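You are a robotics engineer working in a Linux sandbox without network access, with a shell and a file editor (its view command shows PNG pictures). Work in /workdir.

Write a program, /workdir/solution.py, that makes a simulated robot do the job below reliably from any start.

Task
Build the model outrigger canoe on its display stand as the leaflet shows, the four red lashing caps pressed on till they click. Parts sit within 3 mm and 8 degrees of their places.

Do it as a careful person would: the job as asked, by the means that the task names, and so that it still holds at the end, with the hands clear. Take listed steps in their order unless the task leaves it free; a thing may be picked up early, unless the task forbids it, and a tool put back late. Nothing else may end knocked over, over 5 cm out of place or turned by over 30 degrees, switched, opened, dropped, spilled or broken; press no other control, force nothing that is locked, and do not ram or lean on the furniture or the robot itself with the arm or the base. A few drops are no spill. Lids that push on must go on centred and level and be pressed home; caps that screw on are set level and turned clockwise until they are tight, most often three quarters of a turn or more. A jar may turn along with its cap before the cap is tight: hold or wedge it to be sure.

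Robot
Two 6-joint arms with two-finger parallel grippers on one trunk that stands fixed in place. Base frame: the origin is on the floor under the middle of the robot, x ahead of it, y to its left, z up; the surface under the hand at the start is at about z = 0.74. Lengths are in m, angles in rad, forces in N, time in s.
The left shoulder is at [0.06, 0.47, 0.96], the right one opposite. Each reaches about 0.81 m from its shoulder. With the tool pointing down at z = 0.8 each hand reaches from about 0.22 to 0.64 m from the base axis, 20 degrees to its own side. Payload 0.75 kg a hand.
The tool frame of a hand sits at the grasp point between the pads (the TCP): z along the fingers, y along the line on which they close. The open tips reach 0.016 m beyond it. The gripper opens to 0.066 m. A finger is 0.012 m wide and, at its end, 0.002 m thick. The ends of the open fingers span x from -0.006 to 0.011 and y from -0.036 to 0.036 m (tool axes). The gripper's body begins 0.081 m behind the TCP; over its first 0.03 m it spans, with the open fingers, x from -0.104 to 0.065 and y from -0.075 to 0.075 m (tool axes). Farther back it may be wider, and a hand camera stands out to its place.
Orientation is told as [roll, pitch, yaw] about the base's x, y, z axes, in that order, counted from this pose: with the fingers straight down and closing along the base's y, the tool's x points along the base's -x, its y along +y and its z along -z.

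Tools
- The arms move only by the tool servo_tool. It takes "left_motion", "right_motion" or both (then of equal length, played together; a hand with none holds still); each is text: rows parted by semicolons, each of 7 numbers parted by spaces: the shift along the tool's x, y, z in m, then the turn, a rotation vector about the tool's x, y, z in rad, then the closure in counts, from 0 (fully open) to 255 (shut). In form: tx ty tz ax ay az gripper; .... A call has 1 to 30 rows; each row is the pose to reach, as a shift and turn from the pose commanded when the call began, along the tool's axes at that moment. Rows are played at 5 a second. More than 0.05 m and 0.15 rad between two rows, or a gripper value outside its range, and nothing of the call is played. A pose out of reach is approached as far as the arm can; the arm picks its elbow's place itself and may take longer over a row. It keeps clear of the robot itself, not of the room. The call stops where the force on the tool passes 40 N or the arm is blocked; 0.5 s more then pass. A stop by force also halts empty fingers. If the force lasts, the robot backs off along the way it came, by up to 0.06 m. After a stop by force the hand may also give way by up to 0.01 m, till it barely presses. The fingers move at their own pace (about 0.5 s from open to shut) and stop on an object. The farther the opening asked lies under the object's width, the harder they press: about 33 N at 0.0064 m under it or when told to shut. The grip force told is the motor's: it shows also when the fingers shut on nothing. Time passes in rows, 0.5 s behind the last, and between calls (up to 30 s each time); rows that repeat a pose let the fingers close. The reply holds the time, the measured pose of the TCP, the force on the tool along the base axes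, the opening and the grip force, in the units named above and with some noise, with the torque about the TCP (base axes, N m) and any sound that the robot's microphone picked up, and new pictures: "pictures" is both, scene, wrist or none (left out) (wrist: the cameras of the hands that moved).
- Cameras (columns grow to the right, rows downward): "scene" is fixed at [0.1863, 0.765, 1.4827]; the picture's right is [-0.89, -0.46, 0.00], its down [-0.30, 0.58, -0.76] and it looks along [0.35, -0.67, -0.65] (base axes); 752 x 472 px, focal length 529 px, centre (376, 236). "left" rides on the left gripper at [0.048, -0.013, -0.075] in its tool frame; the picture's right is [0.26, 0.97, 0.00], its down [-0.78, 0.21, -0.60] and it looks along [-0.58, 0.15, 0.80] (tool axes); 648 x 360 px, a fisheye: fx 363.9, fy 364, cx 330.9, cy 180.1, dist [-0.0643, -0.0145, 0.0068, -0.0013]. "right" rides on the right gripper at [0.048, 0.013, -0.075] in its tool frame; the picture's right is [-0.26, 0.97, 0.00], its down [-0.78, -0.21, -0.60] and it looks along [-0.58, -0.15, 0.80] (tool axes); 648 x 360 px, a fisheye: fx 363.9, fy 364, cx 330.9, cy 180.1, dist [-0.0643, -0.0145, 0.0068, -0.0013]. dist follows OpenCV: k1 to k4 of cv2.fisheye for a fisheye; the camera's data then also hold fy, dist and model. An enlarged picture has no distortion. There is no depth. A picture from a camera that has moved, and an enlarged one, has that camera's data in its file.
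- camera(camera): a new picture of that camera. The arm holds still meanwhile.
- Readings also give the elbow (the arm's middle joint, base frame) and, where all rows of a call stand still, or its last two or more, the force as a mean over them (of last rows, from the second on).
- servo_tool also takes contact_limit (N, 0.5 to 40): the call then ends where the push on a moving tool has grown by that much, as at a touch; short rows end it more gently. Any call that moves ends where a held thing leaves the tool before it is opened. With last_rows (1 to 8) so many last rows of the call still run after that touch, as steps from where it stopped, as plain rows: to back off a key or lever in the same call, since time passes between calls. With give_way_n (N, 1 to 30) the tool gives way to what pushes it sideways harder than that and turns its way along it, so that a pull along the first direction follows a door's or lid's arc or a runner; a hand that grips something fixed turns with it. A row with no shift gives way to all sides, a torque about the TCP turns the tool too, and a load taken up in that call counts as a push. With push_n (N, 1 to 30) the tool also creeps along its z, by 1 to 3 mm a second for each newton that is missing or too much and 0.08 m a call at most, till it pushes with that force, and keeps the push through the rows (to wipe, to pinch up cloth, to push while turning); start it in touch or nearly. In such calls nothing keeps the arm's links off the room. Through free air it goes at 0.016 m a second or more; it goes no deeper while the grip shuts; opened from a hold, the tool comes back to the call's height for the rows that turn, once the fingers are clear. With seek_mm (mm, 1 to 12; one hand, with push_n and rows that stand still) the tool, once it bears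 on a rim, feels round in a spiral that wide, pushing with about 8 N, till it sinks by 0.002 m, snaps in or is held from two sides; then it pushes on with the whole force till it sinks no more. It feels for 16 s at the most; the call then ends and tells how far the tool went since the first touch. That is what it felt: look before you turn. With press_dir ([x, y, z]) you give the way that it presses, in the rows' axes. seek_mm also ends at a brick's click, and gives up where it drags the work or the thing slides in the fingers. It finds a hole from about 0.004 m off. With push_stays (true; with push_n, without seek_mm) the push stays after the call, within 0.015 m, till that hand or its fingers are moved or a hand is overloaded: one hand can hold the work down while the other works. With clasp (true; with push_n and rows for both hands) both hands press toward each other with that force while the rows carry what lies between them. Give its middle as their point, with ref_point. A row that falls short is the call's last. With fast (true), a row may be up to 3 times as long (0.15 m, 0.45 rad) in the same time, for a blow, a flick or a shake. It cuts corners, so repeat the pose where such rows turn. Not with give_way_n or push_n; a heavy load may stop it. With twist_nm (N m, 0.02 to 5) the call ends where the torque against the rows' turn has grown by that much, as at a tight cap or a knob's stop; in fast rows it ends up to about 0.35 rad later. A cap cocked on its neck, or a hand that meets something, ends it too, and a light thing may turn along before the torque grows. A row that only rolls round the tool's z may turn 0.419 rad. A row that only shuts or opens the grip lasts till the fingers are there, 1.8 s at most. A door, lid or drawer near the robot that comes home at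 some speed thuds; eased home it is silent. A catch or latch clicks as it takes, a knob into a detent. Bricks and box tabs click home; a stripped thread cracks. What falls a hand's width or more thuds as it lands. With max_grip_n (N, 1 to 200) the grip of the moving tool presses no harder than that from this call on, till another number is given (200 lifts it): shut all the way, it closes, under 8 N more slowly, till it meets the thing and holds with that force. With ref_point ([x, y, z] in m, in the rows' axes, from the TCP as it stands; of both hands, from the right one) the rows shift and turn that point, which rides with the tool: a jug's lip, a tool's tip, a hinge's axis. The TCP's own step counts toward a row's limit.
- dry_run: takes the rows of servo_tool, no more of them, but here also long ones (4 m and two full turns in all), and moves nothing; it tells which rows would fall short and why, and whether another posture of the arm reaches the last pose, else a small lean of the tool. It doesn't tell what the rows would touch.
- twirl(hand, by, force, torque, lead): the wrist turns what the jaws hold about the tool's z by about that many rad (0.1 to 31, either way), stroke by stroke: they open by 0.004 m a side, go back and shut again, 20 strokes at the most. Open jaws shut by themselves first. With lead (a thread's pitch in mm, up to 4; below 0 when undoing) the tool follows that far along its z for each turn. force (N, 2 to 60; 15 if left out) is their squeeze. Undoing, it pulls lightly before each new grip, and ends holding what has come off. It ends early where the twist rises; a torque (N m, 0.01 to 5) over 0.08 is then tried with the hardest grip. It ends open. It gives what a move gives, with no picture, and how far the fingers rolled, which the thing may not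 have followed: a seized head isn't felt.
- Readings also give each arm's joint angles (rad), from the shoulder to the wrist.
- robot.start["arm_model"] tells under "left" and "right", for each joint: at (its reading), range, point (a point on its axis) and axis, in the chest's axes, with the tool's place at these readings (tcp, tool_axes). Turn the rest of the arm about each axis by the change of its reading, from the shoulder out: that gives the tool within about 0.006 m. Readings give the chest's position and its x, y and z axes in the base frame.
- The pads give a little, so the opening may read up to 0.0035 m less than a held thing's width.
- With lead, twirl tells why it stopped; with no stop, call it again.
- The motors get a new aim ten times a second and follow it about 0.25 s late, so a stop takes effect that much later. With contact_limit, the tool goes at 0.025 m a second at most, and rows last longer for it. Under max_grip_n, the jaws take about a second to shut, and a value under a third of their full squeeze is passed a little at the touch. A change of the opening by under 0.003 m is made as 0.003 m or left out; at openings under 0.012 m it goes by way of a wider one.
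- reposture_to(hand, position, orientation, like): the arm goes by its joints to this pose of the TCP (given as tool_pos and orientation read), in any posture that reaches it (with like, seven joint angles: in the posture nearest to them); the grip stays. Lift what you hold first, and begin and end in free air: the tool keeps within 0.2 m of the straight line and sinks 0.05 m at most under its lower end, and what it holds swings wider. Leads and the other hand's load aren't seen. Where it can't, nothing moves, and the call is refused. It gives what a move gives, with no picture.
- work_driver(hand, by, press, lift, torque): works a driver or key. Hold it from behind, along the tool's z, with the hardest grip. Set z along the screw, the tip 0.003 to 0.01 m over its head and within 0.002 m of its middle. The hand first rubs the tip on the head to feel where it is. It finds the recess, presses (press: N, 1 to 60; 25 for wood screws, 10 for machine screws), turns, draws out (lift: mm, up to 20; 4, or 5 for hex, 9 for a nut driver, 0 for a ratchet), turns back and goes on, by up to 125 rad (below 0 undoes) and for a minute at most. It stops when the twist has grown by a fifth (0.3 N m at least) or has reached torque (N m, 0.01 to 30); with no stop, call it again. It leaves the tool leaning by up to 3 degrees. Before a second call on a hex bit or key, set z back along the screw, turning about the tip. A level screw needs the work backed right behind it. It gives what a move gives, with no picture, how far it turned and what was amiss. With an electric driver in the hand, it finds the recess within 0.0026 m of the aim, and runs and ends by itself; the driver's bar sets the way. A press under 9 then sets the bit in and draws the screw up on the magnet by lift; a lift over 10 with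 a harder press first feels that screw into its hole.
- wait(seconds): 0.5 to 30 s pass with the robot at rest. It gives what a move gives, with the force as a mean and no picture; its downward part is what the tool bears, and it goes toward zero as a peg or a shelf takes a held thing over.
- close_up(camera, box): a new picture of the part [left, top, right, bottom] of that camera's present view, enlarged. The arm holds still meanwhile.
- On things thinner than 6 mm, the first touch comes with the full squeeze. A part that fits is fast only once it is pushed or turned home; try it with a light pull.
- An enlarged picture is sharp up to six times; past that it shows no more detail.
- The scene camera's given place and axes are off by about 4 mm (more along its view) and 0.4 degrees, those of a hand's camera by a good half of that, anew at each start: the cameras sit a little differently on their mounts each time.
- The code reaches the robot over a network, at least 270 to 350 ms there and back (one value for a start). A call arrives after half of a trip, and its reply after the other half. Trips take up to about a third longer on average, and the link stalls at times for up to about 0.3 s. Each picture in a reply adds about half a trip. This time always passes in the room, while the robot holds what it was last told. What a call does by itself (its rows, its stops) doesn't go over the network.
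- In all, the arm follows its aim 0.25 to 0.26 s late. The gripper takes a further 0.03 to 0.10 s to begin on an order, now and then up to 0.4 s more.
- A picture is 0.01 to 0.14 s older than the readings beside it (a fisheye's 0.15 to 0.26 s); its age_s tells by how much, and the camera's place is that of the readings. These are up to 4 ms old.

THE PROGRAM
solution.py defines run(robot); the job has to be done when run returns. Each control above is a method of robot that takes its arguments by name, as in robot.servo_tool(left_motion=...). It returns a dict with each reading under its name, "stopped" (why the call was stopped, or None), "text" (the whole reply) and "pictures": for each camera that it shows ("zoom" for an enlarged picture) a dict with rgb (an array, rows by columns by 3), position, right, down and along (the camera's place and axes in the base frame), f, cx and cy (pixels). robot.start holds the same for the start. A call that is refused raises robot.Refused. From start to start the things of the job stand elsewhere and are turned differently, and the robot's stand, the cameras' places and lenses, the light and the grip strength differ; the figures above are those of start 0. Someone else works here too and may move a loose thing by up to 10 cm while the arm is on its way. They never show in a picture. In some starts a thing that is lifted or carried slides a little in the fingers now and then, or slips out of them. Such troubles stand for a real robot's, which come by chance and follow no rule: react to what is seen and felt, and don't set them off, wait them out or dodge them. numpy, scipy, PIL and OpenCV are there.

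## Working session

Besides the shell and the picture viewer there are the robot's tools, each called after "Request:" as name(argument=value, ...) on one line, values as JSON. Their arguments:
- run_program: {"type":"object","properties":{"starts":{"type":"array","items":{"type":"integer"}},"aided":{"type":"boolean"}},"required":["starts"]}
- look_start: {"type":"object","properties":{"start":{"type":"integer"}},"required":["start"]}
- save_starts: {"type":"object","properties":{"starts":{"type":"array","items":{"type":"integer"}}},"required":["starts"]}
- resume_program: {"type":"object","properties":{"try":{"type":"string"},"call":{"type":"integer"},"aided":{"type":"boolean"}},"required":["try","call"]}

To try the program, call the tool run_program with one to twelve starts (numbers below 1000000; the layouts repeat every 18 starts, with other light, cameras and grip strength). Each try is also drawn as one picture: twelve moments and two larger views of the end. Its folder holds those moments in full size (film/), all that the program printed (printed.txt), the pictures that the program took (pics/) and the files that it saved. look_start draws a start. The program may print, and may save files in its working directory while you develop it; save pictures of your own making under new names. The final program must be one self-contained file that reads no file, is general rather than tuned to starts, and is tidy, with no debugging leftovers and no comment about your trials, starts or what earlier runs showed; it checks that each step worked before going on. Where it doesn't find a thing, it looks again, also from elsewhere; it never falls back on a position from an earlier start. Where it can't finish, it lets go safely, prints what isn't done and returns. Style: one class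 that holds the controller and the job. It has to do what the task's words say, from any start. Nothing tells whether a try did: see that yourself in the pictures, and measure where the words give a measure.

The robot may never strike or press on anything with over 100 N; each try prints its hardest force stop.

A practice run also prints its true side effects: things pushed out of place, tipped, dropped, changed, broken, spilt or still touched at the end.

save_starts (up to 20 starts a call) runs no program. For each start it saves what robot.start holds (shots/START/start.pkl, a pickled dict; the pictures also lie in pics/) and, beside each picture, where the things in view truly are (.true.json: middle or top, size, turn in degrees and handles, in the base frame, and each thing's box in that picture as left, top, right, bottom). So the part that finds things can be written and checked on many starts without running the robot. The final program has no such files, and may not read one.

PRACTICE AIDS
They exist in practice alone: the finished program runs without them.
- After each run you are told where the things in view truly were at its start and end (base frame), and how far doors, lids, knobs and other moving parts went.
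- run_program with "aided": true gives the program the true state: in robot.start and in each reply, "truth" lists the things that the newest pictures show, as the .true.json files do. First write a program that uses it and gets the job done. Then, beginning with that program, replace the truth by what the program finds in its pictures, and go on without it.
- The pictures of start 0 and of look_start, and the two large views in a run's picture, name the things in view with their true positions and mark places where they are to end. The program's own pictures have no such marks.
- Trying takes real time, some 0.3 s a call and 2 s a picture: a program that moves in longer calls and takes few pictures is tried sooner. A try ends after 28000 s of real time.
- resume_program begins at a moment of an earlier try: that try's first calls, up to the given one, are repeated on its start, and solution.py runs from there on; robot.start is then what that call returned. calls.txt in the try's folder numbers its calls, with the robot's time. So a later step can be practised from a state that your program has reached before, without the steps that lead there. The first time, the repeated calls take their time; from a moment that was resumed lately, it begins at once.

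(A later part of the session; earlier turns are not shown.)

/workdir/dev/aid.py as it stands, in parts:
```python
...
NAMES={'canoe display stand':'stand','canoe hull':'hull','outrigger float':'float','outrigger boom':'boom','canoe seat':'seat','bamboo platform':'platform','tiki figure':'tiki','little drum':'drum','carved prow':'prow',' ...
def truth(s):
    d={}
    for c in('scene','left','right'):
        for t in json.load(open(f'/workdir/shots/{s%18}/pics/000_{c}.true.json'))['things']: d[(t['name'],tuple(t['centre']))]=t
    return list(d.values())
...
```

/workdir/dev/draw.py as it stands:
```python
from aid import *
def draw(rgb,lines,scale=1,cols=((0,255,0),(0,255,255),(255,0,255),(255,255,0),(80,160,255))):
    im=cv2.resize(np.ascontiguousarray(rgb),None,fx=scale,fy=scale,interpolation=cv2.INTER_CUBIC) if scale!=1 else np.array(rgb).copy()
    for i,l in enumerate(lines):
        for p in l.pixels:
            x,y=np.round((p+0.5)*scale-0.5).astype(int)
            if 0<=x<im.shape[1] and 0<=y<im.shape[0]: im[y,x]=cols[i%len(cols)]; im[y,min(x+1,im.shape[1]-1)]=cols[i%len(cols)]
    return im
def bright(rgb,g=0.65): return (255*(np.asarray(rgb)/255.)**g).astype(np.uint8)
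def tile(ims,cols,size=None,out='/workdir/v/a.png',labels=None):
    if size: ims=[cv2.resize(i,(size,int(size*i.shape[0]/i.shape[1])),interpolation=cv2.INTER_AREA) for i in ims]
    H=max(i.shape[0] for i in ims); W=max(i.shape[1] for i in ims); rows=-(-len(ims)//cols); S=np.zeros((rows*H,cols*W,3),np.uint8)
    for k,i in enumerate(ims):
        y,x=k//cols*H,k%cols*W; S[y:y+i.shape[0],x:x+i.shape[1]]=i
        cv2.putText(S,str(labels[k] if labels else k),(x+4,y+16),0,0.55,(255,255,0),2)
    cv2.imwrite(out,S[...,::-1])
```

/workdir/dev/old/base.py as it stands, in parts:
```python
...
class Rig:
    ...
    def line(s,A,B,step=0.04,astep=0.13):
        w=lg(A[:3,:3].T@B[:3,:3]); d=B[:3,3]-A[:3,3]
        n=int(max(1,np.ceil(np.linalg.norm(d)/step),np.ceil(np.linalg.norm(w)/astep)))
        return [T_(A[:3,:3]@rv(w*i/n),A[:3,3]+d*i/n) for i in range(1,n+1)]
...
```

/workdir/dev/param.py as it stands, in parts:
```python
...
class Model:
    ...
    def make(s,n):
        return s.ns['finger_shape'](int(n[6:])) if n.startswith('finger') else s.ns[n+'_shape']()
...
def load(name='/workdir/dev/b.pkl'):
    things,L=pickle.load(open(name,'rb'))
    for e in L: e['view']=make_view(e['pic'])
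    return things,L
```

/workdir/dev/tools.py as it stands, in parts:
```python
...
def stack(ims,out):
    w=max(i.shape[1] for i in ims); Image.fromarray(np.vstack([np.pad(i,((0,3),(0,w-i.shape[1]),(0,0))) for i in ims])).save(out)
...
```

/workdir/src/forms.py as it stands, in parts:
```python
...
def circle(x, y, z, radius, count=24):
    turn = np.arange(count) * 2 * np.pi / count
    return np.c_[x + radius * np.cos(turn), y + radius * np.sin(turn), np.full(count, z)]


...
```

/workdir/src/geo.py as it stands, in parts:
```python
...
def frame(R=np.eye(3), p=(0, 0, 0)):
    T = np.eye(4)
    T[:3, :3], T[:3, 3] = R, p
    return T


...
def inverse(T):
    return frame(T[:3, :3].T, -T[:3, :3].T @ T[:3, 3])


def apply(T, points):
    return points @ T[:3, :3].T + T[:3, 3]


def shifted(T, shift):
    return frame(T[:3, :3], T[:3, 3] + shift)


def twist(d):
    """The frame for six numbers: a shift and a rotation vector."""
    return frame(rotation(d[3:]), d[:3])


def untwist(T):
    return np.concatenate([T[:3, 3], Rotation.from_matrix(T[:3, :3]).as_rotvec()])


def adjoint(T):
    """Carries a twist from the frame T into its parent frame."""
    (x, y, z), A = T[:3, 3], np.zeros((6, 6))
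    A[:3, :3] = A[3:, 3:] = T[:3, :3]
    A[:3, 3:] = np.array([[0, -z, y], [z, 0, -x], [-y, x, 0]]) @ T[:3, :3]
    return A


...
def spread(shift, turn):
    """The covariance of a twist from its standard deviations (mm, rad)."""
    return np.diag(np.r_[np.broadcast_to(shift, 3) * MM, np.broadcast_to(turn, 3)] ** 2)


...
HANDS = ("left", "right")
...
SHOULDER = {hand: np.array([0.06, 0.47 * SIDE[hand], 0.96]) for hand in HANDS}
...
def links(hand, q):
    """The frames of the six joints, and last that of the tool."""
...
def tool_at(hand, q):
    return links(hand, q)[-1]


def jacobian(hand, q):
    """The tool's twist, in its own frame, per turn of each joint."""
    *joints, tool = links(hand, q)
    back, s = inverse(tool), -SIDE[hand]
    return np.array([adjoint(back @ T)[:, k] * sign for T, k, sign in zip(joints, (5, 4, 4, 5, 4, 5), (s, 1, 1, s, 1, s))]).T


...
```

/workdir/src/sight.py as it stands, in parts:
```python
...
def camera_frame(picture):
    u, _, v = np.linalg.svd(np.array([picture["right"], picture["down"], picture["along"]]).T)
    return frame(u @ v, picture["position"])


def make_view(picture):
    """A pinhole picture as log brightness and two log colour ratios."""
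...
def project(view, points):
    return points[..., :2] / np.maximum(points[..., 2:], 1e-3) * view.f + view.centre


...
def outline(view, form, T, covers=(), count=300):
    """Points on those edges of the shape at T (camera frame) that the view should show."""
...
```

View /workdir/v/a.png

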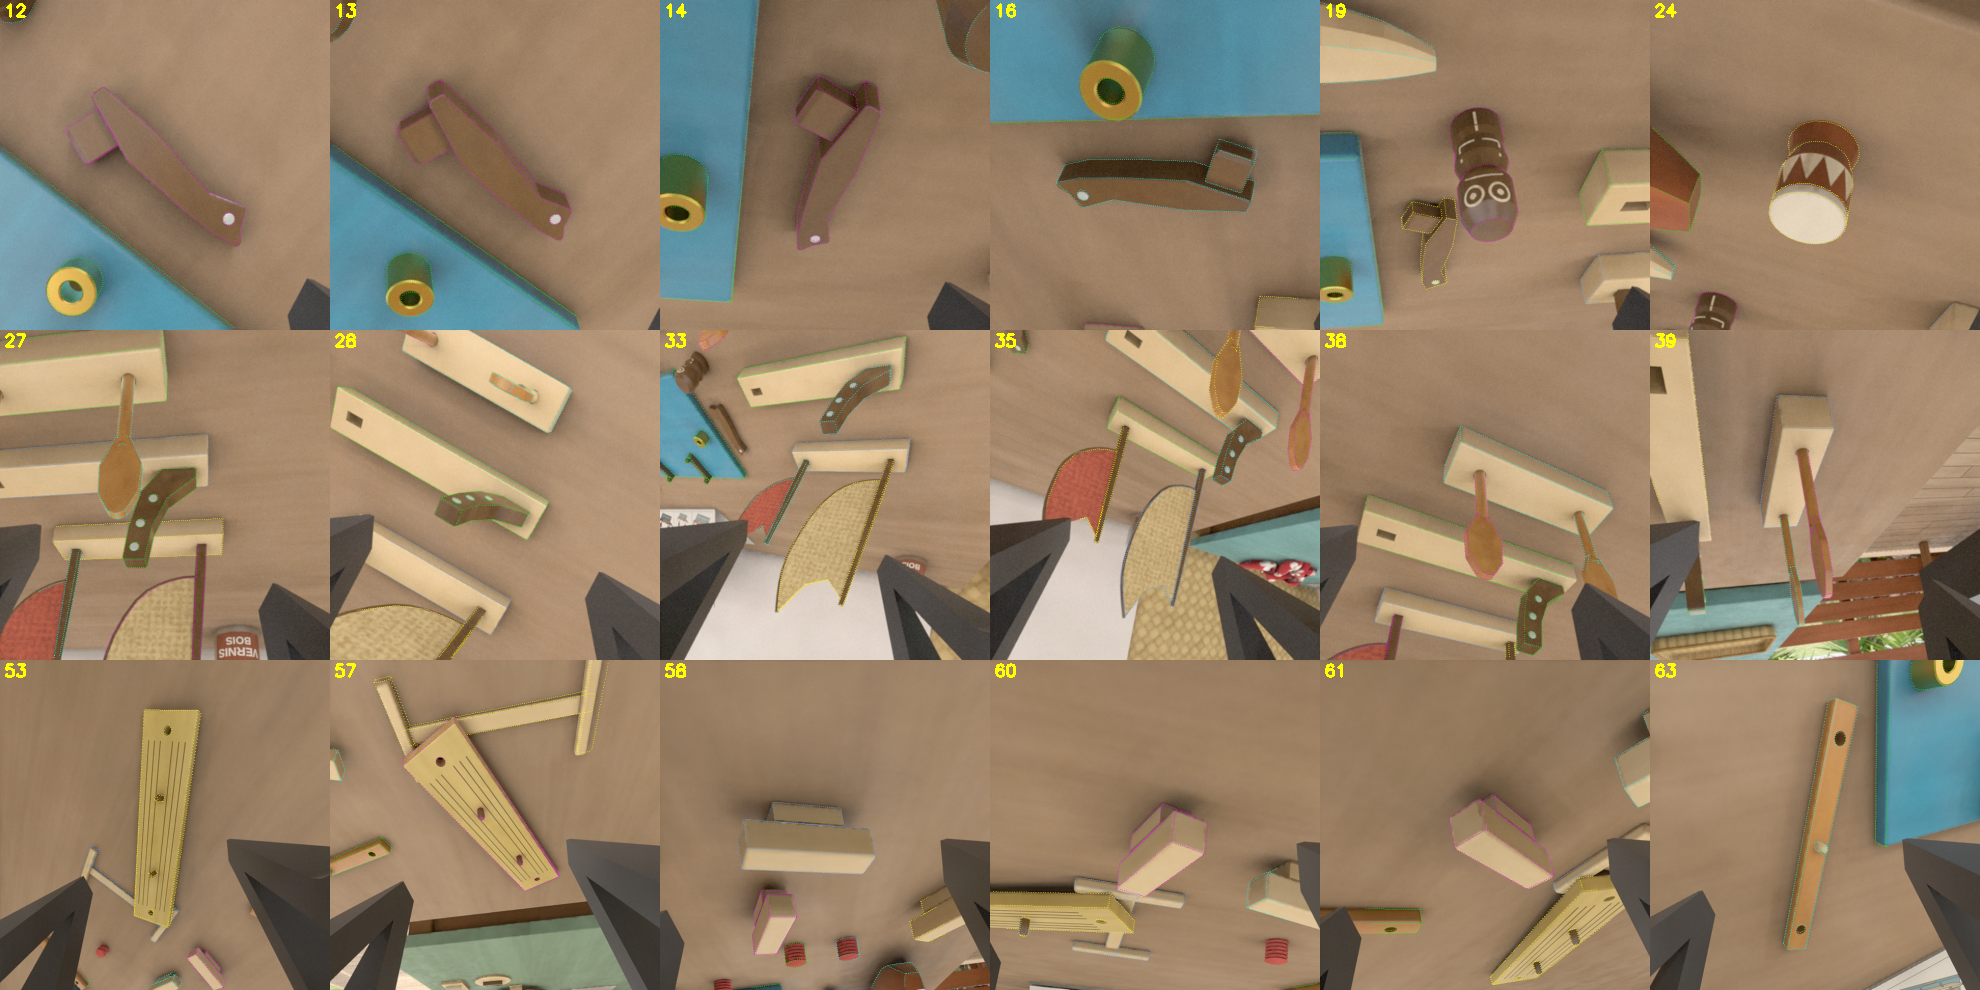

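```bash
cd /workdir/dev && diff shapes0.py ../src/shapes.py | grep '^>' | cut -c2-200; cat > t2.py <<'EOF'
from param import *
from scipy.optimize import least_squares
things,L=pickle.load(open('b.pkl','rb'))
for t in things: print(t.kind,(t.T[:3,3]*1e3).round(1),np.degrees(Rotation.from_matrix(t.T[:3,:3]).as_euler('xyz')).round(1),end='; ')
st=pickle.load(open('/workdir/runs/012_start4/log.pkl','rb'))
def grav(h,q):
    def U(q):
        F=links(h,q); return 9.81*(0.8*apply(F[1],np.array([0.02,0,.2]))[2]+0.7*apply(F[2],np.array([0,0,.16]))[2]+0.9*apply(F[4],np.array([0,0,.09]))[2])
    return np.array([(U(q+1e-5*e)-U(q))/1e-5 for e in np.eye(6)])
for h in HANDS:
    E=[e for e in L if e['hand']==h]; e=E[0]; mount0=inverse(tool_at(h,e['q']))@camera_frame(e['pic'])
    for e in E: e['g']=grav(h,e['q']); e['W']=np.linalg.cholesky(np.linalg.inv(np.linalg.inv(e['H']+1e-3*np.eye(6))+spread(0.7,0.003))).T
    def pred(x,e,o):
        q=e['q']; dq=x[:6].copy(); B=np.eye(4)
        if 'g' in o: dq=dq+x[12:18]*e['g']*0.3
        if 's' in o: dq=dq+x[18:24]*(q-[0.7,0,1.5,0,1.5,0])
        if 'b' in o: B=twist(x[24:30]*[.2,.2,.2,.3,.3,.3]); B=frame(p=SHOULDER[h])@B@frame(p=-SHOULDER[h])
        if 'c' in o: dq=dq+x[30:36]*np.sin(q)+x[36:42]*np.cos(q)
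        return B@tool_at(h,q+dq)@mount0@twist(x[6:12]*[.06,.06,.08,.15,.15,.15])
    for o in ('','g','s','b','c','gb','gs','sb','gsb'):
        r=least_squares(lambda x:np.concatenate([x/0.04]+[e['W']@untwist(inverse(pred(x,e,o))@e['Tc']) for e in E]),np.zeros(42),x_scale=0.01)
        R=np.array([untwist(inverse(pred(r.x,e,o))@e['Tc']) for e in E]); x=r.x
        print('\n',h,o,'cost %.0f'%r.cost,(R.std(0)*1e3).round(1),'dq',x[:6],end=' ')
        if len(o)==1 and o!='c': print({'g':x[12:18]*.3,'s':x[18:24],'b':x[24:30]*[.2,.2,.2,.3,.3,.3]}[o],end='')
        if o=='': print('mount',x[6:12]*[.06,.06,.08,.15,.15,.15]*1e3,end='')
EOF
python t2.py
```

```text
     board, thick = 12, 3.5
         for x, y, outer, low, high, bed, top in ((60, 55, 28.2, 20.5, 24.0, 24.8, 34.0), (50, -61, 18.5, 10.1, 16.4, 25.5, 34.7)):
         x, y, radius, top = s * 128.3, -5.3, 9.3, 30.3
         pieces += [lathe(x, y, [(radius, board), (radius, top)]), mark(circle(x, y, top, 4.0))]
     deck, beam, well, notch = 39.4, 23.4, (68.7, 14.3), 7.2
     stations = [(70, beam, 0), (110, 21.8, 0), (140, 19.4, 1.1), (165, 16.2, 4.8), (185, 13.0, 14.7), (205, 7.3, 25.5)]
     pieces = [boat(stations, [(0.64, 0), (0.89, 0.29), (1, 1)], deck, "rust"), mark(oblong(-well[0], well[0], -well[1], well[1], deck))]
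     for x, a, b in ((128.2, 4.6, 4.5), (178.2, 7.1, 3.6), (-128.1, 4.5, 4.5), (-178.1, 7.1, 3.7)):
     deck, post, top = 17.6, 5.7, 38.7
     stations = [(90, 10.3, 0), (115, 9.5, -0.3), (135, 6.8, 4.9), (150, 2.5, 11.2)]
     pieces = [boat(stations, [(0.4, 0), (1.0, 0.2), (1, 0.68), (0.7, 1)], deck, "pale")]
     half, length, key, step, top = 7.0, 25.9, 14.1, 8.9, 21.3
     half, length, top, hole = 7.1, 74.8, 8.8, 3.3
     return shape(box(-half, half, -length, length, 0, top, "orange"), peg(0, 2.7, top, 19),
     radius = 7.8
     return shape(lathe(0, 0, [(radius, 0), (radius, 12.8)], "red"))
     length, half, top, hole = 97.9, 23.0, 8.0, 3.0
     return shape(box(-length, length, -half, half, 0, top, "yellow"), *[peg(x, 2.6, top, 19) for x in (-36.2, 35.7)],
     return shape(lathe(0, 0, [(10.5, 0), (9.7, 13.8), (10.7, 18.3), (8.1, 24.0), (10.8, 28.5), (10.8, 41.6), (8.0, 47.3)], "dark"))
     radius, band, top = 12.4, 26, 29.4
     return shape(lathe(0, 0, [(12.2, 0), (9.8, 6.2), (11.8, 11.6), (radius, band)]), lathe(0, 0, [(radius, band), (radius, top)], "white"))
     length, half = 7.3, 3.1
     return box(-length, length, -half, half, -15.2, 0, "dark")
     half = 5.8
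     outline = [(-13.7, 0), (11.7, 0), (11.8, 5.7), (-11.6, 14.6), (-40.2, 20.9), (-52.4, 30.4), (-58.0, 25.7), (-64.5, 21.5), (-54.8, 15.0), (-34.2, 6.9)]
     return shape(slab(outline, half, "dark", [[0, 1, 2, 3, 9], [3, 4, 8, 9], [4, 5, 6, 8], [6, 7, 8]]), tenon(), *dots([(-53.0, 23.3)], 2.4, half))
     outline = [(-12.1, 0), (12.3, 0), (26.5, 20.2), (32.6, 50.6), (34.4, 76.6), (19.3, 76.6), (16.1, 50.6), (7.1, 26.7), (-13.2, 8.2)]
                  *dots([(16.9, 26.4), (24.5, 47.6), (27.1, 66.8)], 3.5, half))
     radius, blade = 3.2, [(3.8, 62.0), (10.8, 80.5), (9.9, 97.5), (4.2, 108.2)]
     return shape(lathe(0, 0, [(radius, 0), (radius, 68)], "orange"), slab(outline, 2.1, "orange"))
     cloth = [(4, 55.2), (3, 228.8), (24.5, 210.7), (49.1, 224.0), (69.4, 265.0), (88.9, 209.4), (88.0, 161.2), (80.0, 120.4), (58.3, 81.3), (38.8, 64.2), (20.3, 58.3)]
     return sail_shape([(3.5, 0), (4.1, 60), (2.4, 235.4)], cloth, "beige")
     cloth = [(4, 53.9), (3, 166.1), (18.5, 148.0), (36.1, 161.0), (52.0, 205.0), (63.4, 170.1), (64.2, 139.8), (60.8, 106.8), (48.6, 79.9), (27.6, 63.7), (14.9, 57.3)]
     return sail_shape([(3.9, 0), (3.8, 60), (1.9, 173.0)], cloth, "red")
     return rack_shape(60.3, 15.0, 20.7)
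     return rack_shape(95.4, 16.0, 18.5)
     return rack_shape(85.5, 18.2, 18.1)
     half, length, cross, top = 4.7, 61.2, 30.4, 4.4
stand [518.4  49.8 740.1] [ -0.  -0. -90.]; hull [317.5  33.2 740. ] [ -0.   -0.  -87.3]; float [383.6  76.2 740. ] [ -0.    0.  -90.8]; boom [ 345.1 -452.9  740. ] [  0.   0. 105.]; boom [ 594.9 -148.5  739.9] [-0.  0. 71.]; seat [ 425.7 -268.   740. ] [  0.   -0.  -15.4]; seat [ 318.8 -253.   740. ] [ -0.    0.  146.1]; seat [ 405.5 -340.8  740. ] [   0.     0.  -106.6]; platform [ 532.4 -435.5  744.1] [ -2.1   1.1 -65.9]; tiki [430.2 246.4 739.9] [  0.    0.  -78.1]; drum [305.1 273.3 740. ] [ -0.  -0. 162.]; prow [487.3 232.2 745.1] [ 89.2  -0.5 158.6]; stern [460.4 474.7 759.9] [ -0.1   2.  -90. ]; paddle [385.1 451.2 744.2] [ -0.2  -0.1 -90. ]; paddle [385.2 370.7 744.1] [ -0.1   0.  -90.1]; large_sail [560.8 492.2 738.7] [ -0.3   2.9 -90.7]; sail_rack [560.8 426.1 740. ] [  0.  -0. -90.]; post_rack [460.4 401.  740.1] [  0.  -0. -90.]; paddle_rack [385.1 411.  740. ] [  0.    0.  -89.9]; small_sail [560.5 360.9 741. ] [ -0.5   2.5 -91.2]; rail [ 538.7 -344.2  740. ] [ 0.   0.  90.3]; cap [ 480.3 -127.5  740. ] [-0. -0.  0.]; cap [ 414.4 -192.2  740. ] [ 0. -0. -0.]; cap [ 375.5 -190.6  740. ] [ 0. -0. -0.]; cap [ 526.6 -236.   740. ] [-0.  0.  0.]; 
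 left  cost 137 [1.  1.1 1.  3.6 3.2 2.7] dq [ 0.011  0.001  0.003 -0.027 -0.013 -0.029] mount [ 0.289 -2.376 -2.625  0.547 -0.657  0.194]
 left g cost 133 [1.  1.  1.  3.6 3.3 2.8] dq [ 0.011 -0.002  0.006 -0.027 -0.013 -0.029] [-0.    -0.     0.001 -0.002 -0.001  0.   ]
 left s cost 122 [0.9 1.  0.9 3.7 3.2 2.8] dq [ 0.012 -0.002  0.002 -0.026 -0.011 -0.029] [ 0.003  0.003  0.002 -0.     0.002  0.   ]
 left b cost 91 [0.9 0.9 0.7 3.3 3.2 2.4] dq [ 0.008  0.003 -0.001 -0.026 -0.013 -0.031] [-0.002 -0.001  0.     0.002 -0.001 -0.001]
 left c cost 116 [0.9 1.  0.8 3.7 3.2 2.8] dq [ 0.009 -0.006  0.    -0.026 -0.007 -0.029] 
 left gb cost 86 [0.9 0.8 0.7 3.2 3.2 2.5] dq [ 0.008  0.004  0.002 -0.026 -0.012 -0.031] 
 left gs cost 118 [0.9 1.  0.9 3.4 3.1 3. ] dq [ 0.012  0.     0.007 -0.026 -0.011 -0.029] 
 left sb cost 86 [0.9 0.9 0.7 3.2 3.2 2.5] dq [ 0.008  0.003 -0.004 -0.026 -0.011 -0.031] 
 left gsb cost 84 [0.8 0.8 0.7 3.2 3.1 2.6] dq [ 0.008  0.002  0.004 -0.026 -0.011 -0.031] 
 right  cost 477 [2.7 1.9 2.5 6.  6.1 9.1] dq [ 0.029 -0.008  0.02  -0.06  -0.055 -0.025] mount [ 3.796 -0.281 -3.034 -0.404 -4.946 -5.922]
 right g cost 451 [2.6 1.9 2.4 5.9 5.5 8.9] dq [ 0.029 -0.018  0.022 -0.059 -0.056 -0.026] [-0.    -0.001  0.    -0.009  0.002  0.   ]
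 right s cost 419 [2.3 1.8 2.2 6.3 6.6 9.1] dq [ 0.029 -0.014  0.023 -0.06  -0.055 -0.027] [ 0.008  0.005 -0.     0.     0.     0.002]
 right b cost 116 [1.6 0.9 0.7 3.9 7.2 5.9] dq [ 0.015 -0.001  0.004 -0.056 -0.053 -0.036] [-0.008  0.003  0.    -0.008 -0.002  0.001]
 right c cost 383 [2.2 1.9 1.9 6.1 6.4 8.5] dq [ 0.022 -0.048  0.033 -0.063 -0.051 -0.025] 
 right gb cost 112 [1.5 0.9 0.7 3.9 7.1 5.8] dq [ 0.015 -0.008  0.011 -0.056 -0.051 -0.036] 
 right gs cost 390 [2.3 1.8 2.1 6.4 6.4 8.5] dq [ 0.029 -0.027  0.044 -0.058 -0.055 -0.027] 
 right sb cost 103 [1.6 0.9 0.6 4.  6.9 5.5] dq [ 0.014 -0.003  0.    -0.055 -0.05  -0.036] 
 right gsb cost 102 [1.6 0.9 0.6 4.  6.7 5.5] dq [ 0.015 -0.003 -0.003 -0.055 -0.049 -0.036] 
```

```bash
cd /workdir/dev && cat > t2.py <<'EOF'
from param import *
import geo
from scipy.optimize import least_squares
things,L=pickle.load(open('b.pkl','rb'))
def grav(h,q):
    def U(q):
        F=links(h,q); return 9.81*(0.8*apply(F[1],np.array([0.02,0,.2]))[2]+0.7*apply(F[2],np.array([0,0,.16]))[2]+0.9*apply(F[4],np.array([0,0,.09]))[2])
    return np.array([(U(q+1e-5*e)-U(q))/1e-5 for e in np.eye(6)])
for h in HANDS:
    E=[e for e in L if e['hand']==h]; e=E[0]; mount0=inverse(tool_at(h,e['q']))@camera_frame(e['pic'])
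    for i,e in enumerate(E): e['g']=grav(h,e['q']); e['W']=np.linalg.cholesky(np.linalg.inv(np.linalg.inv(e['H']+1e-3*np.eye(6))+spread(0.4,0.002))).T; e['d']=np.sign(e['q']-E[i-1]['q'])
    def pred(x,e,o):
        q=e['q']; dq=x[:6].copy(); B=np.eye(4)
        if 'g' in o: dq=dq+x[12:18]*np.tanh(e['g']/0.1)*0.3
        if 'd' in o: dq=dq+x[18:24]*e['d']*.3
        if 'b' in o: B=twist(x[24:30]*[.2,.2,.2,.3,.3,.3]); B=frame(p=SHOULDER[h])@B@frame(p=-SHOULDER[h])
        F=links(h,q+dq); T=F[-1]
        if 'l' in o: T=shifted(T,F[1][:3,:3]@x[30:33]*.1+F[2][:3,:3]@x[33:36]*.1)
        if 'a' in o:
            for k,j in enumerate((1,2,3)): T=F[j]@twist(np.r_[0,0,0,x[36+2*k],0,x[37+2*k]]*.2)@inverse(F[j])@T
        return B@T@mount0@twist(x[6:12]*[.06,.06,.08,.15,.15,.15])
    for o in ('l','a','la','b','bg','bd','bl','ba'):
        r=least_squares(lambda x:np.concatenate([x/0.04]+[e['W']@untwist(inverse(pred(x,e,o))@e['Tc']) for e in E]),np.zeros(42),x_scale=0.01); x=r.x
        print(h,o,'cost %.0f'%r.cost,1e3*{'g':x[12:18]*.3,'d':x[18:24]*.3,'b':x[24:30]*[.2,.2,.2,.3,.3,.3],'l':x[30:36]*.1,'a':x[36:]*.2}[o[-1]])
        if o=='b':
            G=[e for e in E if e['sc'] is not None and e['tag']=='stand']
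            R=np.array([untwist(inverse(pred(x,e,o))@e['Tc']) for e in G]); Q=np.array([np.linalg.solve(adjoint(inverse(mount0))@jacobian(h,e['q']),d) for e,d in zip(G,R)])
            print('   good views',(R.std(0)*1e3).round(1),'joint',(np.median(abs(Q),0)*1.48e3).round(1),'mount',x[6:12]*[.06,.06,.08,.15,.15,.15]*1e3)
EOF
python t2.py
```

```text
left l cost 279 [-0.107 -0.464 -0.664 -0.261 -0.464 -0.369]
left a cost 295 [ 1.898 -1.458  1.416  2.061 -0.137  2.061]
left la cost 276 [ 1.02  -0.689 -0.134  1.032  0.099  1.033]
left b cost 190 [-2.074 -0.728  0.41   2.064 -0.29  -0.668]
   good views [0.5 0.7 0.4 2.6 1.7 1.6] joint [1.2 2.9 7.2 5.  6.2 6. ] mount [ 0.598 -2.24  -2.192  1.031 -2.158 -0.962]
left bg cost 189 [-0.    -0.228  0.095  0.528  0.431  0.   ]
left bd cost 182 [ 0.008  0.087  0.765  0.811  0.628 -0.007]
left bl cost 172 [ 0.094 -0.198  0.224 -0.05  -0.198  1.136]
left ba cost 189 [ 0.962 -0.463  0.841  0.392 -0.311  0.392]
right l cost 762 [-0.431  2.6   -0.966  0.843  2.6   -2.546]
right a cost 987 [ 1.935 -2.844 -1.314  0.588  3.071  0.582]
right la cost 754 [ 0.964  0.069  3.769 -2.301 -2.495 -2.322]
right b cost 194 [-8.438  3.351  0.064 -8.512 -1.858  1.314]
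   good views [0.5 0.6 0.5 2.1 2.7 3.3] joint [1.3 3.2 6.4 3.8 5.  7.9] mount [ 2.245  0.723 -2.226  1.997  2.274 -0.226]
right bg cost 191 [-0.     0.153 -0.318  1.254  0.704 -0.   ]
right bd cost 180 [-0.101  1.083  0.954  1.716  0.74   1.076]
right bl cost 192 [-0.036  0.01   0.785 -0.132  0.01  -0.118]
right ba cost 187 [ 3.789 -1.642  2.544 -2.248 -0.478 -2.247]
```

```bash
cd /workdir/dev
cat > t3.py <<'EOF'
from draw import *
ims=[]
for s in range(18):
    st=pickle.load(open(f'/workdir/shots/{s}/start.pkl','rb')); p=st['pictures']['scene']; C=camera_frame(p)
    xs=np.arange(0.85,0.12,-0.0028); ys=np.arange(0.66,-0.66,-0.0028); G=np.stack([*np.meshgrid(xs,ys,indexing='ij'),np.full((len(xs),len(ys)),0.745)],-1)
    v=make_view(p); px=project(v,apply(inverse(C),G)).astype(np.float32); im=cv2.remap(bright(p['rgb'],0.8),px,None,cv2.INTER_LINEAR)
    P=lambda x,y:(int((0.66-y)/0.0028),int((0.85-x)/0.0028))
    for h in HANDS: cv2.circle(im,P(*SHOULDER[h][:2]),int(0.59/0.0028),(0,255,0),1)
    cv2.line(im,P(0.3,0.66),P(0.3,0.6),(255,0,0),1)
    ims.append(im); T={NAMES.get(t['name']):t for t in truth(s)}
    print(s,np.round(p['position'],2),int(p['f']),'stand',np.round(T['stand']['centre'][:2],2),int(T['stand']['yaw']),'hull',np.round(T['hull']['centre'][:2],2),int(T['hull']['yaw']),'float',np.round(T['float']['centre'][:2],2),int(T['float']['yaw']),'sail',np.round(T['large_sail']['centre'][:2],2) if 'large_sail' in T else '')
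tile(ims,4)
EOF
python t3.py
```

```text
0 [0.19 0.76 1.48] 529 stand [0.6  0.04] -78 hull [ 0.36 -0.02] -95 float [0.44 0.03] -91 sail [0.61 0.39]
1 [-0.36  1.03  2.12] 648 stand [0.64 0.09] -95 hull [0.41 0.07] -93 float [0.48 0.12] -95 sail [0.66 0.44]
2 [ 0.12 -1.05  1.73] 595 stand [0.57 0.05] -90 hull [0.36 0.06] 91 float [0.43 0.08] -90 sail [0.61 0.44]
3 [0.1  0.72 2.05] 589 stand [0.58 0.11] -98 hull [0.37 0.1 ] -90 float [0.43 0.1 ] -86 sail [0.61 0.49]
4 [ 0.23 -1.18  1.57] 628 stand [0.52 0.05] -90 hull [0.32 0.03] -87 float [0.38 0.08] -91 sail [0.56 0.44]
5 [ 0.27 -0.84  1.82] 590 stand [0.66 0.18] -5 hull [0.37 0.14] -93 float [0.45 0.17] -92 sail [0.61 0.49]
6 [-0.17  0.75  1.94] 636 stand [0.49 0.  ] -89 hull [ 0.28 -0.1 ] -91 float [0.34 0.01] -92 sail [0.51 0.39]
7 [ 0.2  -1.1   1.64] 620 stand [0.54 0.02] -94 hull [0.32 0.  ] -90 float [0.38 0.03] -89 sail [0.56 0.39]
8 [ 0.39 -0.69  1.71] 396 stand [0.57 0.  ] -90 hull [0.36 0.02] -90 float [0.43 0.04] -83 sail [0.61 0.39]
9 [ 0.04 -1.06  1.62] 643 stand [0.63 0.11] -96 hull [0.41 0.05] -90 float [0.48 0.07] -86 sail [0.66 0.44]
10 [ 0.24 -1.17  1.63] 645 stand [0.52 0.04] -85 hull [0.3  0.13] -92 float [0.38 0.01] -97 sail [0.56 0.44]
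11 [ 0.25 -0.38  1.94] 322 stand [ 0.54 -0.  ] 73 hull [0.32 0.08] -87 float [0.39 0.05] -90 sail [0.56 0.44]
12 [-0.26 -0.9   1.66] 648 stand [ 0.54 -0.03] -102 hull [ 0.32 -0.04] -90 float [ 0.39 -0.04] -89 sail [0.56 0.34]
13 [ 0.15 -0.81  1.98] 570 stand [0.65 0.1 ] 177 hull [0.32 0.06] -90 float [0.41 0.06] -78 sail [0.56 0.44]
14 [0.34 0.92 1.54] 468 stand [0.53 0.07] -88 hull [0.32 0.09] -88 float [0.4  0.07] -92 sail [0.56 0.44]
15 [-0.09  0.02  2.23] 648 stand [ 0.51 -0.01] -91 hull [ 0.3 -0. ] 98 float [0.39 0.  ] -90 sail [0.56 0.39]
16 [ 0.03 -0.86  1.44] 496 stand [ 0.51 -0.08] -92 hull [ 0.29 -0.11] -91 float [ 0.36 -0.03] -88 sail [0.56 0.29]
17 [ 0.08 -0.93  1.88] 601 stand [0.54 0.08] -95 hull [0.31 0.16] -94 float [0.4  0.13] -91 sail [0.56 0.44]
```

View /workdir/v/a.png

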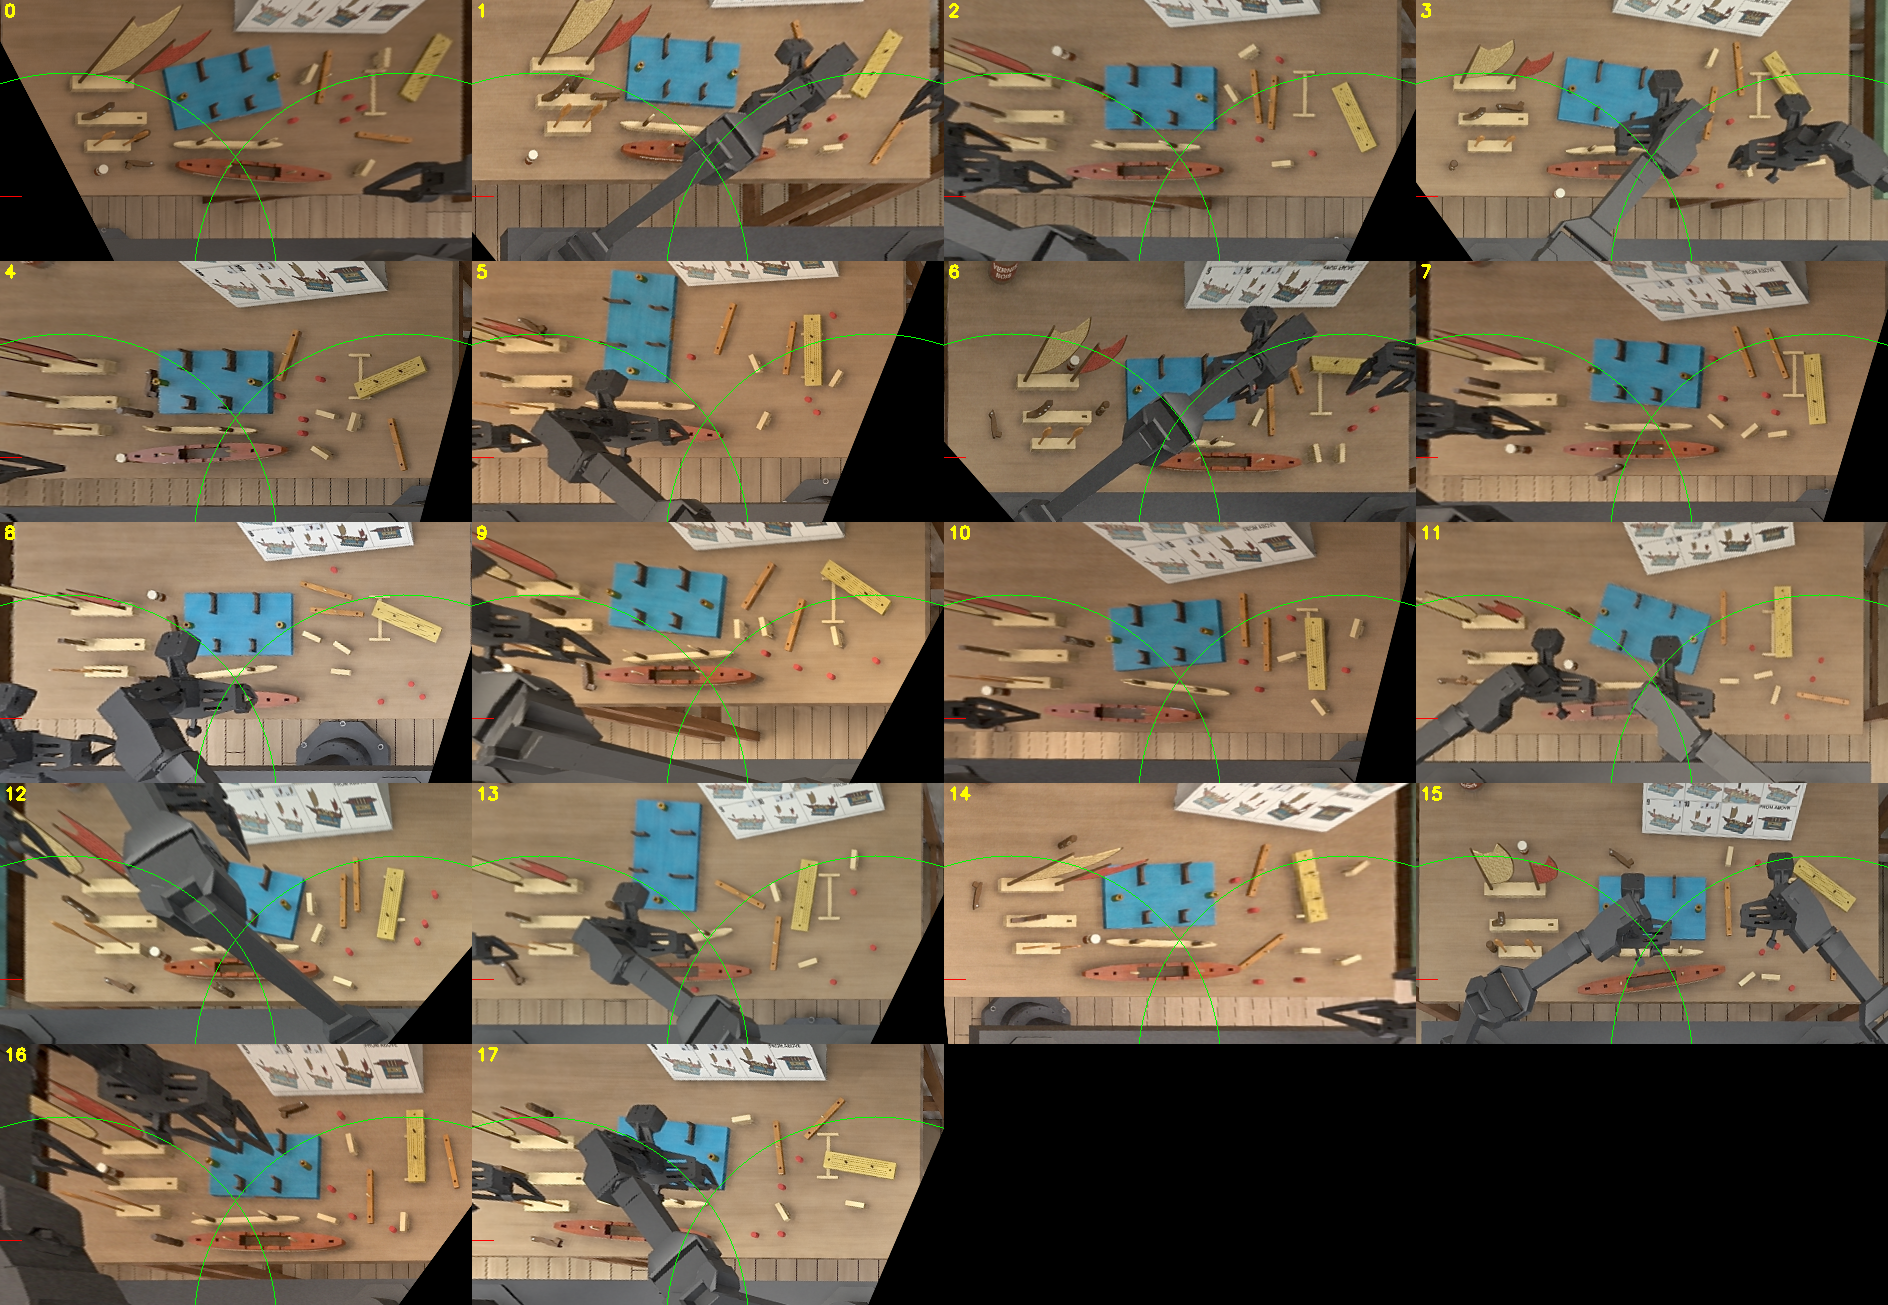

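```bash
cd /workdir/dev && cat > t4.py <<'EOF'
from param import *
things,L=load(); M=Model(); ims=[]
err={'left':[0.6,-2.2,-2.2,1,-2.2,-1],'right':[2.2,0.7,-2.2,2,2.3,-0.2]}
for i in (3,34,44,53):
    e=L[i]; m=inverse(tool_at(e['hand'],e['q']))@camera_frame(e['pic'])@twist(np.array(err[e['hand']])*1e-3); v=e['view']
    ls=[]
    for k in(-1,1):
        f=M.make('finger%d'%k); f.cuts=[]; ls.append(outline(v,f,inverse(m)@frame(p=Y*k*e['w']/2),count=600))
    ims.append(draw(bright(v.rgb,0.45),ls)[250:])
tile(ims,2,900)
EOF
python t4.py
```

```text
(no output)
```

View /workdir/v/a.png

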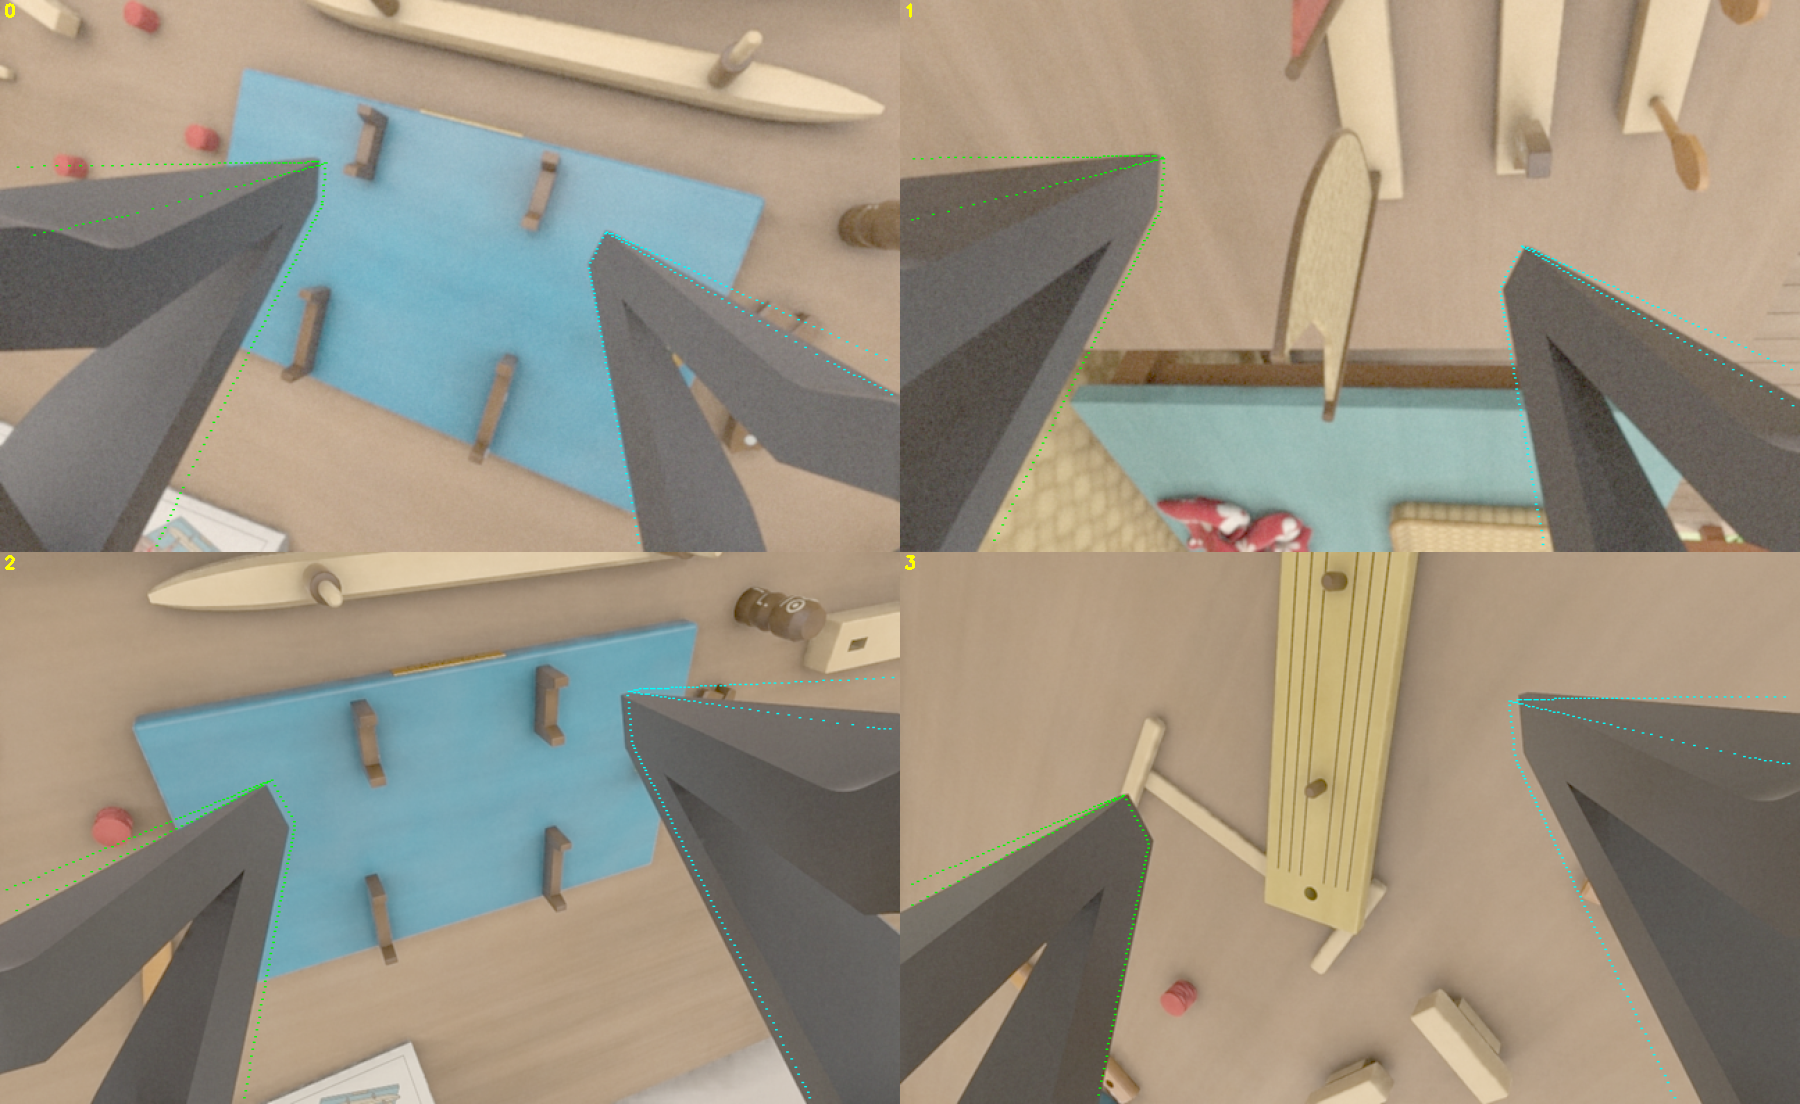

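```bash
cd /workdir/runs/012_start4 && grep -n -i -B1 -A1 "reach" calls.txt | cut -c1-420 | head -8; sed -n 5,7p calls.txt | cut -c1-300; cd ../../dev; python - <<'EOF'
from aid import *
L=pickle.load(open('/workdir/runs/012_start4/log.pkl','rb'))
for i in (9,10,11,12): print(L[i]['call'],L[i]['q'],L[i]['miss'])
print([round(e['w']*1e3,1) for e in L[40:60]])
print(np.array([e['q'] for e in L]).min(0),np.array([e['q'] for e in L]).max(0))
st=pickle.load(open('/workdir/shots/0/start.pkl','rb')); print([j['range'] for j in st['arm_model']['left']['joints']] if 'joints' in st['arm_model']['left'] else st['arm_model']['left'])
EOF
```

```text
5 16.5 s servo_tool
6 16.8 s close_up
7 21.7 s servo_tool
24 [ 1.214  0.155  2.421 -1.914  0.507  2.751] [ 0.002  0.012 -0.005 -0.009  0.007  0.017]
27 [0.658 0.049 2.177 0.444 0.755 1.461] [-0.004 -0.008  0.009  0.018  0.007 -0.035]
29 [ 1.355  0.247  2.19  -0.871  0.906  2.155] [ 0.006 -0.032  0.01  -0.001  0.004 -0.002]
32 [ 0.521  1.05   0.545 -0.051  1.842 -0.623] [ 0.007 -0.015  0.006  0.006 -0.004 -0.007]
[65.9, 65.9, 65.9, 65.9, 65.9, 65.9, 65.7, 65.9, 65.9, 65.9, 65.9, 65.9, 65.9, 65.9, 65.9, 65.9, 65.9, 65.9, 65.9, 65.9]
[-0.716 -0.489  0.545 -2.107  0.409 -2.665] [1.516 1.05  2.795 2.418 2.004 2.751]
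{'at': [1.04441, 0.20385, 0.0, 1.20271, 0.0, 1.7476, 1.04249], 'range': [[-3.05433, 3.05433], [-1.81514, 1.22173], [0.0, 0.0], [0.03491, 3.10669], [-3.05433, 3.05433], [-1.8326, 2.19911], [-3.05433, 3.05433]], 'point': [[0.06, 0.47, -0.048], [0.06, 0.47, 0.0], [0.06, 0.47, 0.0], [0.1198, 0.367, 0.2817], [0.2189, 0.1964, 0.3144], [0.2685, 0.1111, 0.3308], [0.2678, 0.1123, 0.226]], 'axis': [[0.0, 0.0, -1.0], [0.8647, 0.5024, 0.0], [0.0, 0.0, 0.0], [0.8647, 0.5024, 0.0], [-0.4956, 0.853, -0.1635], [0.8647, 0.5024, 0.0001], [0.0063, -0.0109, 0.9999]], 'slides': [False, False, False, False, False, False, False], 'tcp': [0.2673, 0.1133, 0.131], 'tool_axes': [[-1.0, 0.0011, 0.0055], [0.0012, 0.9999, 0.0109], [-0.0055, 0.0109, -0.9999]]}
```

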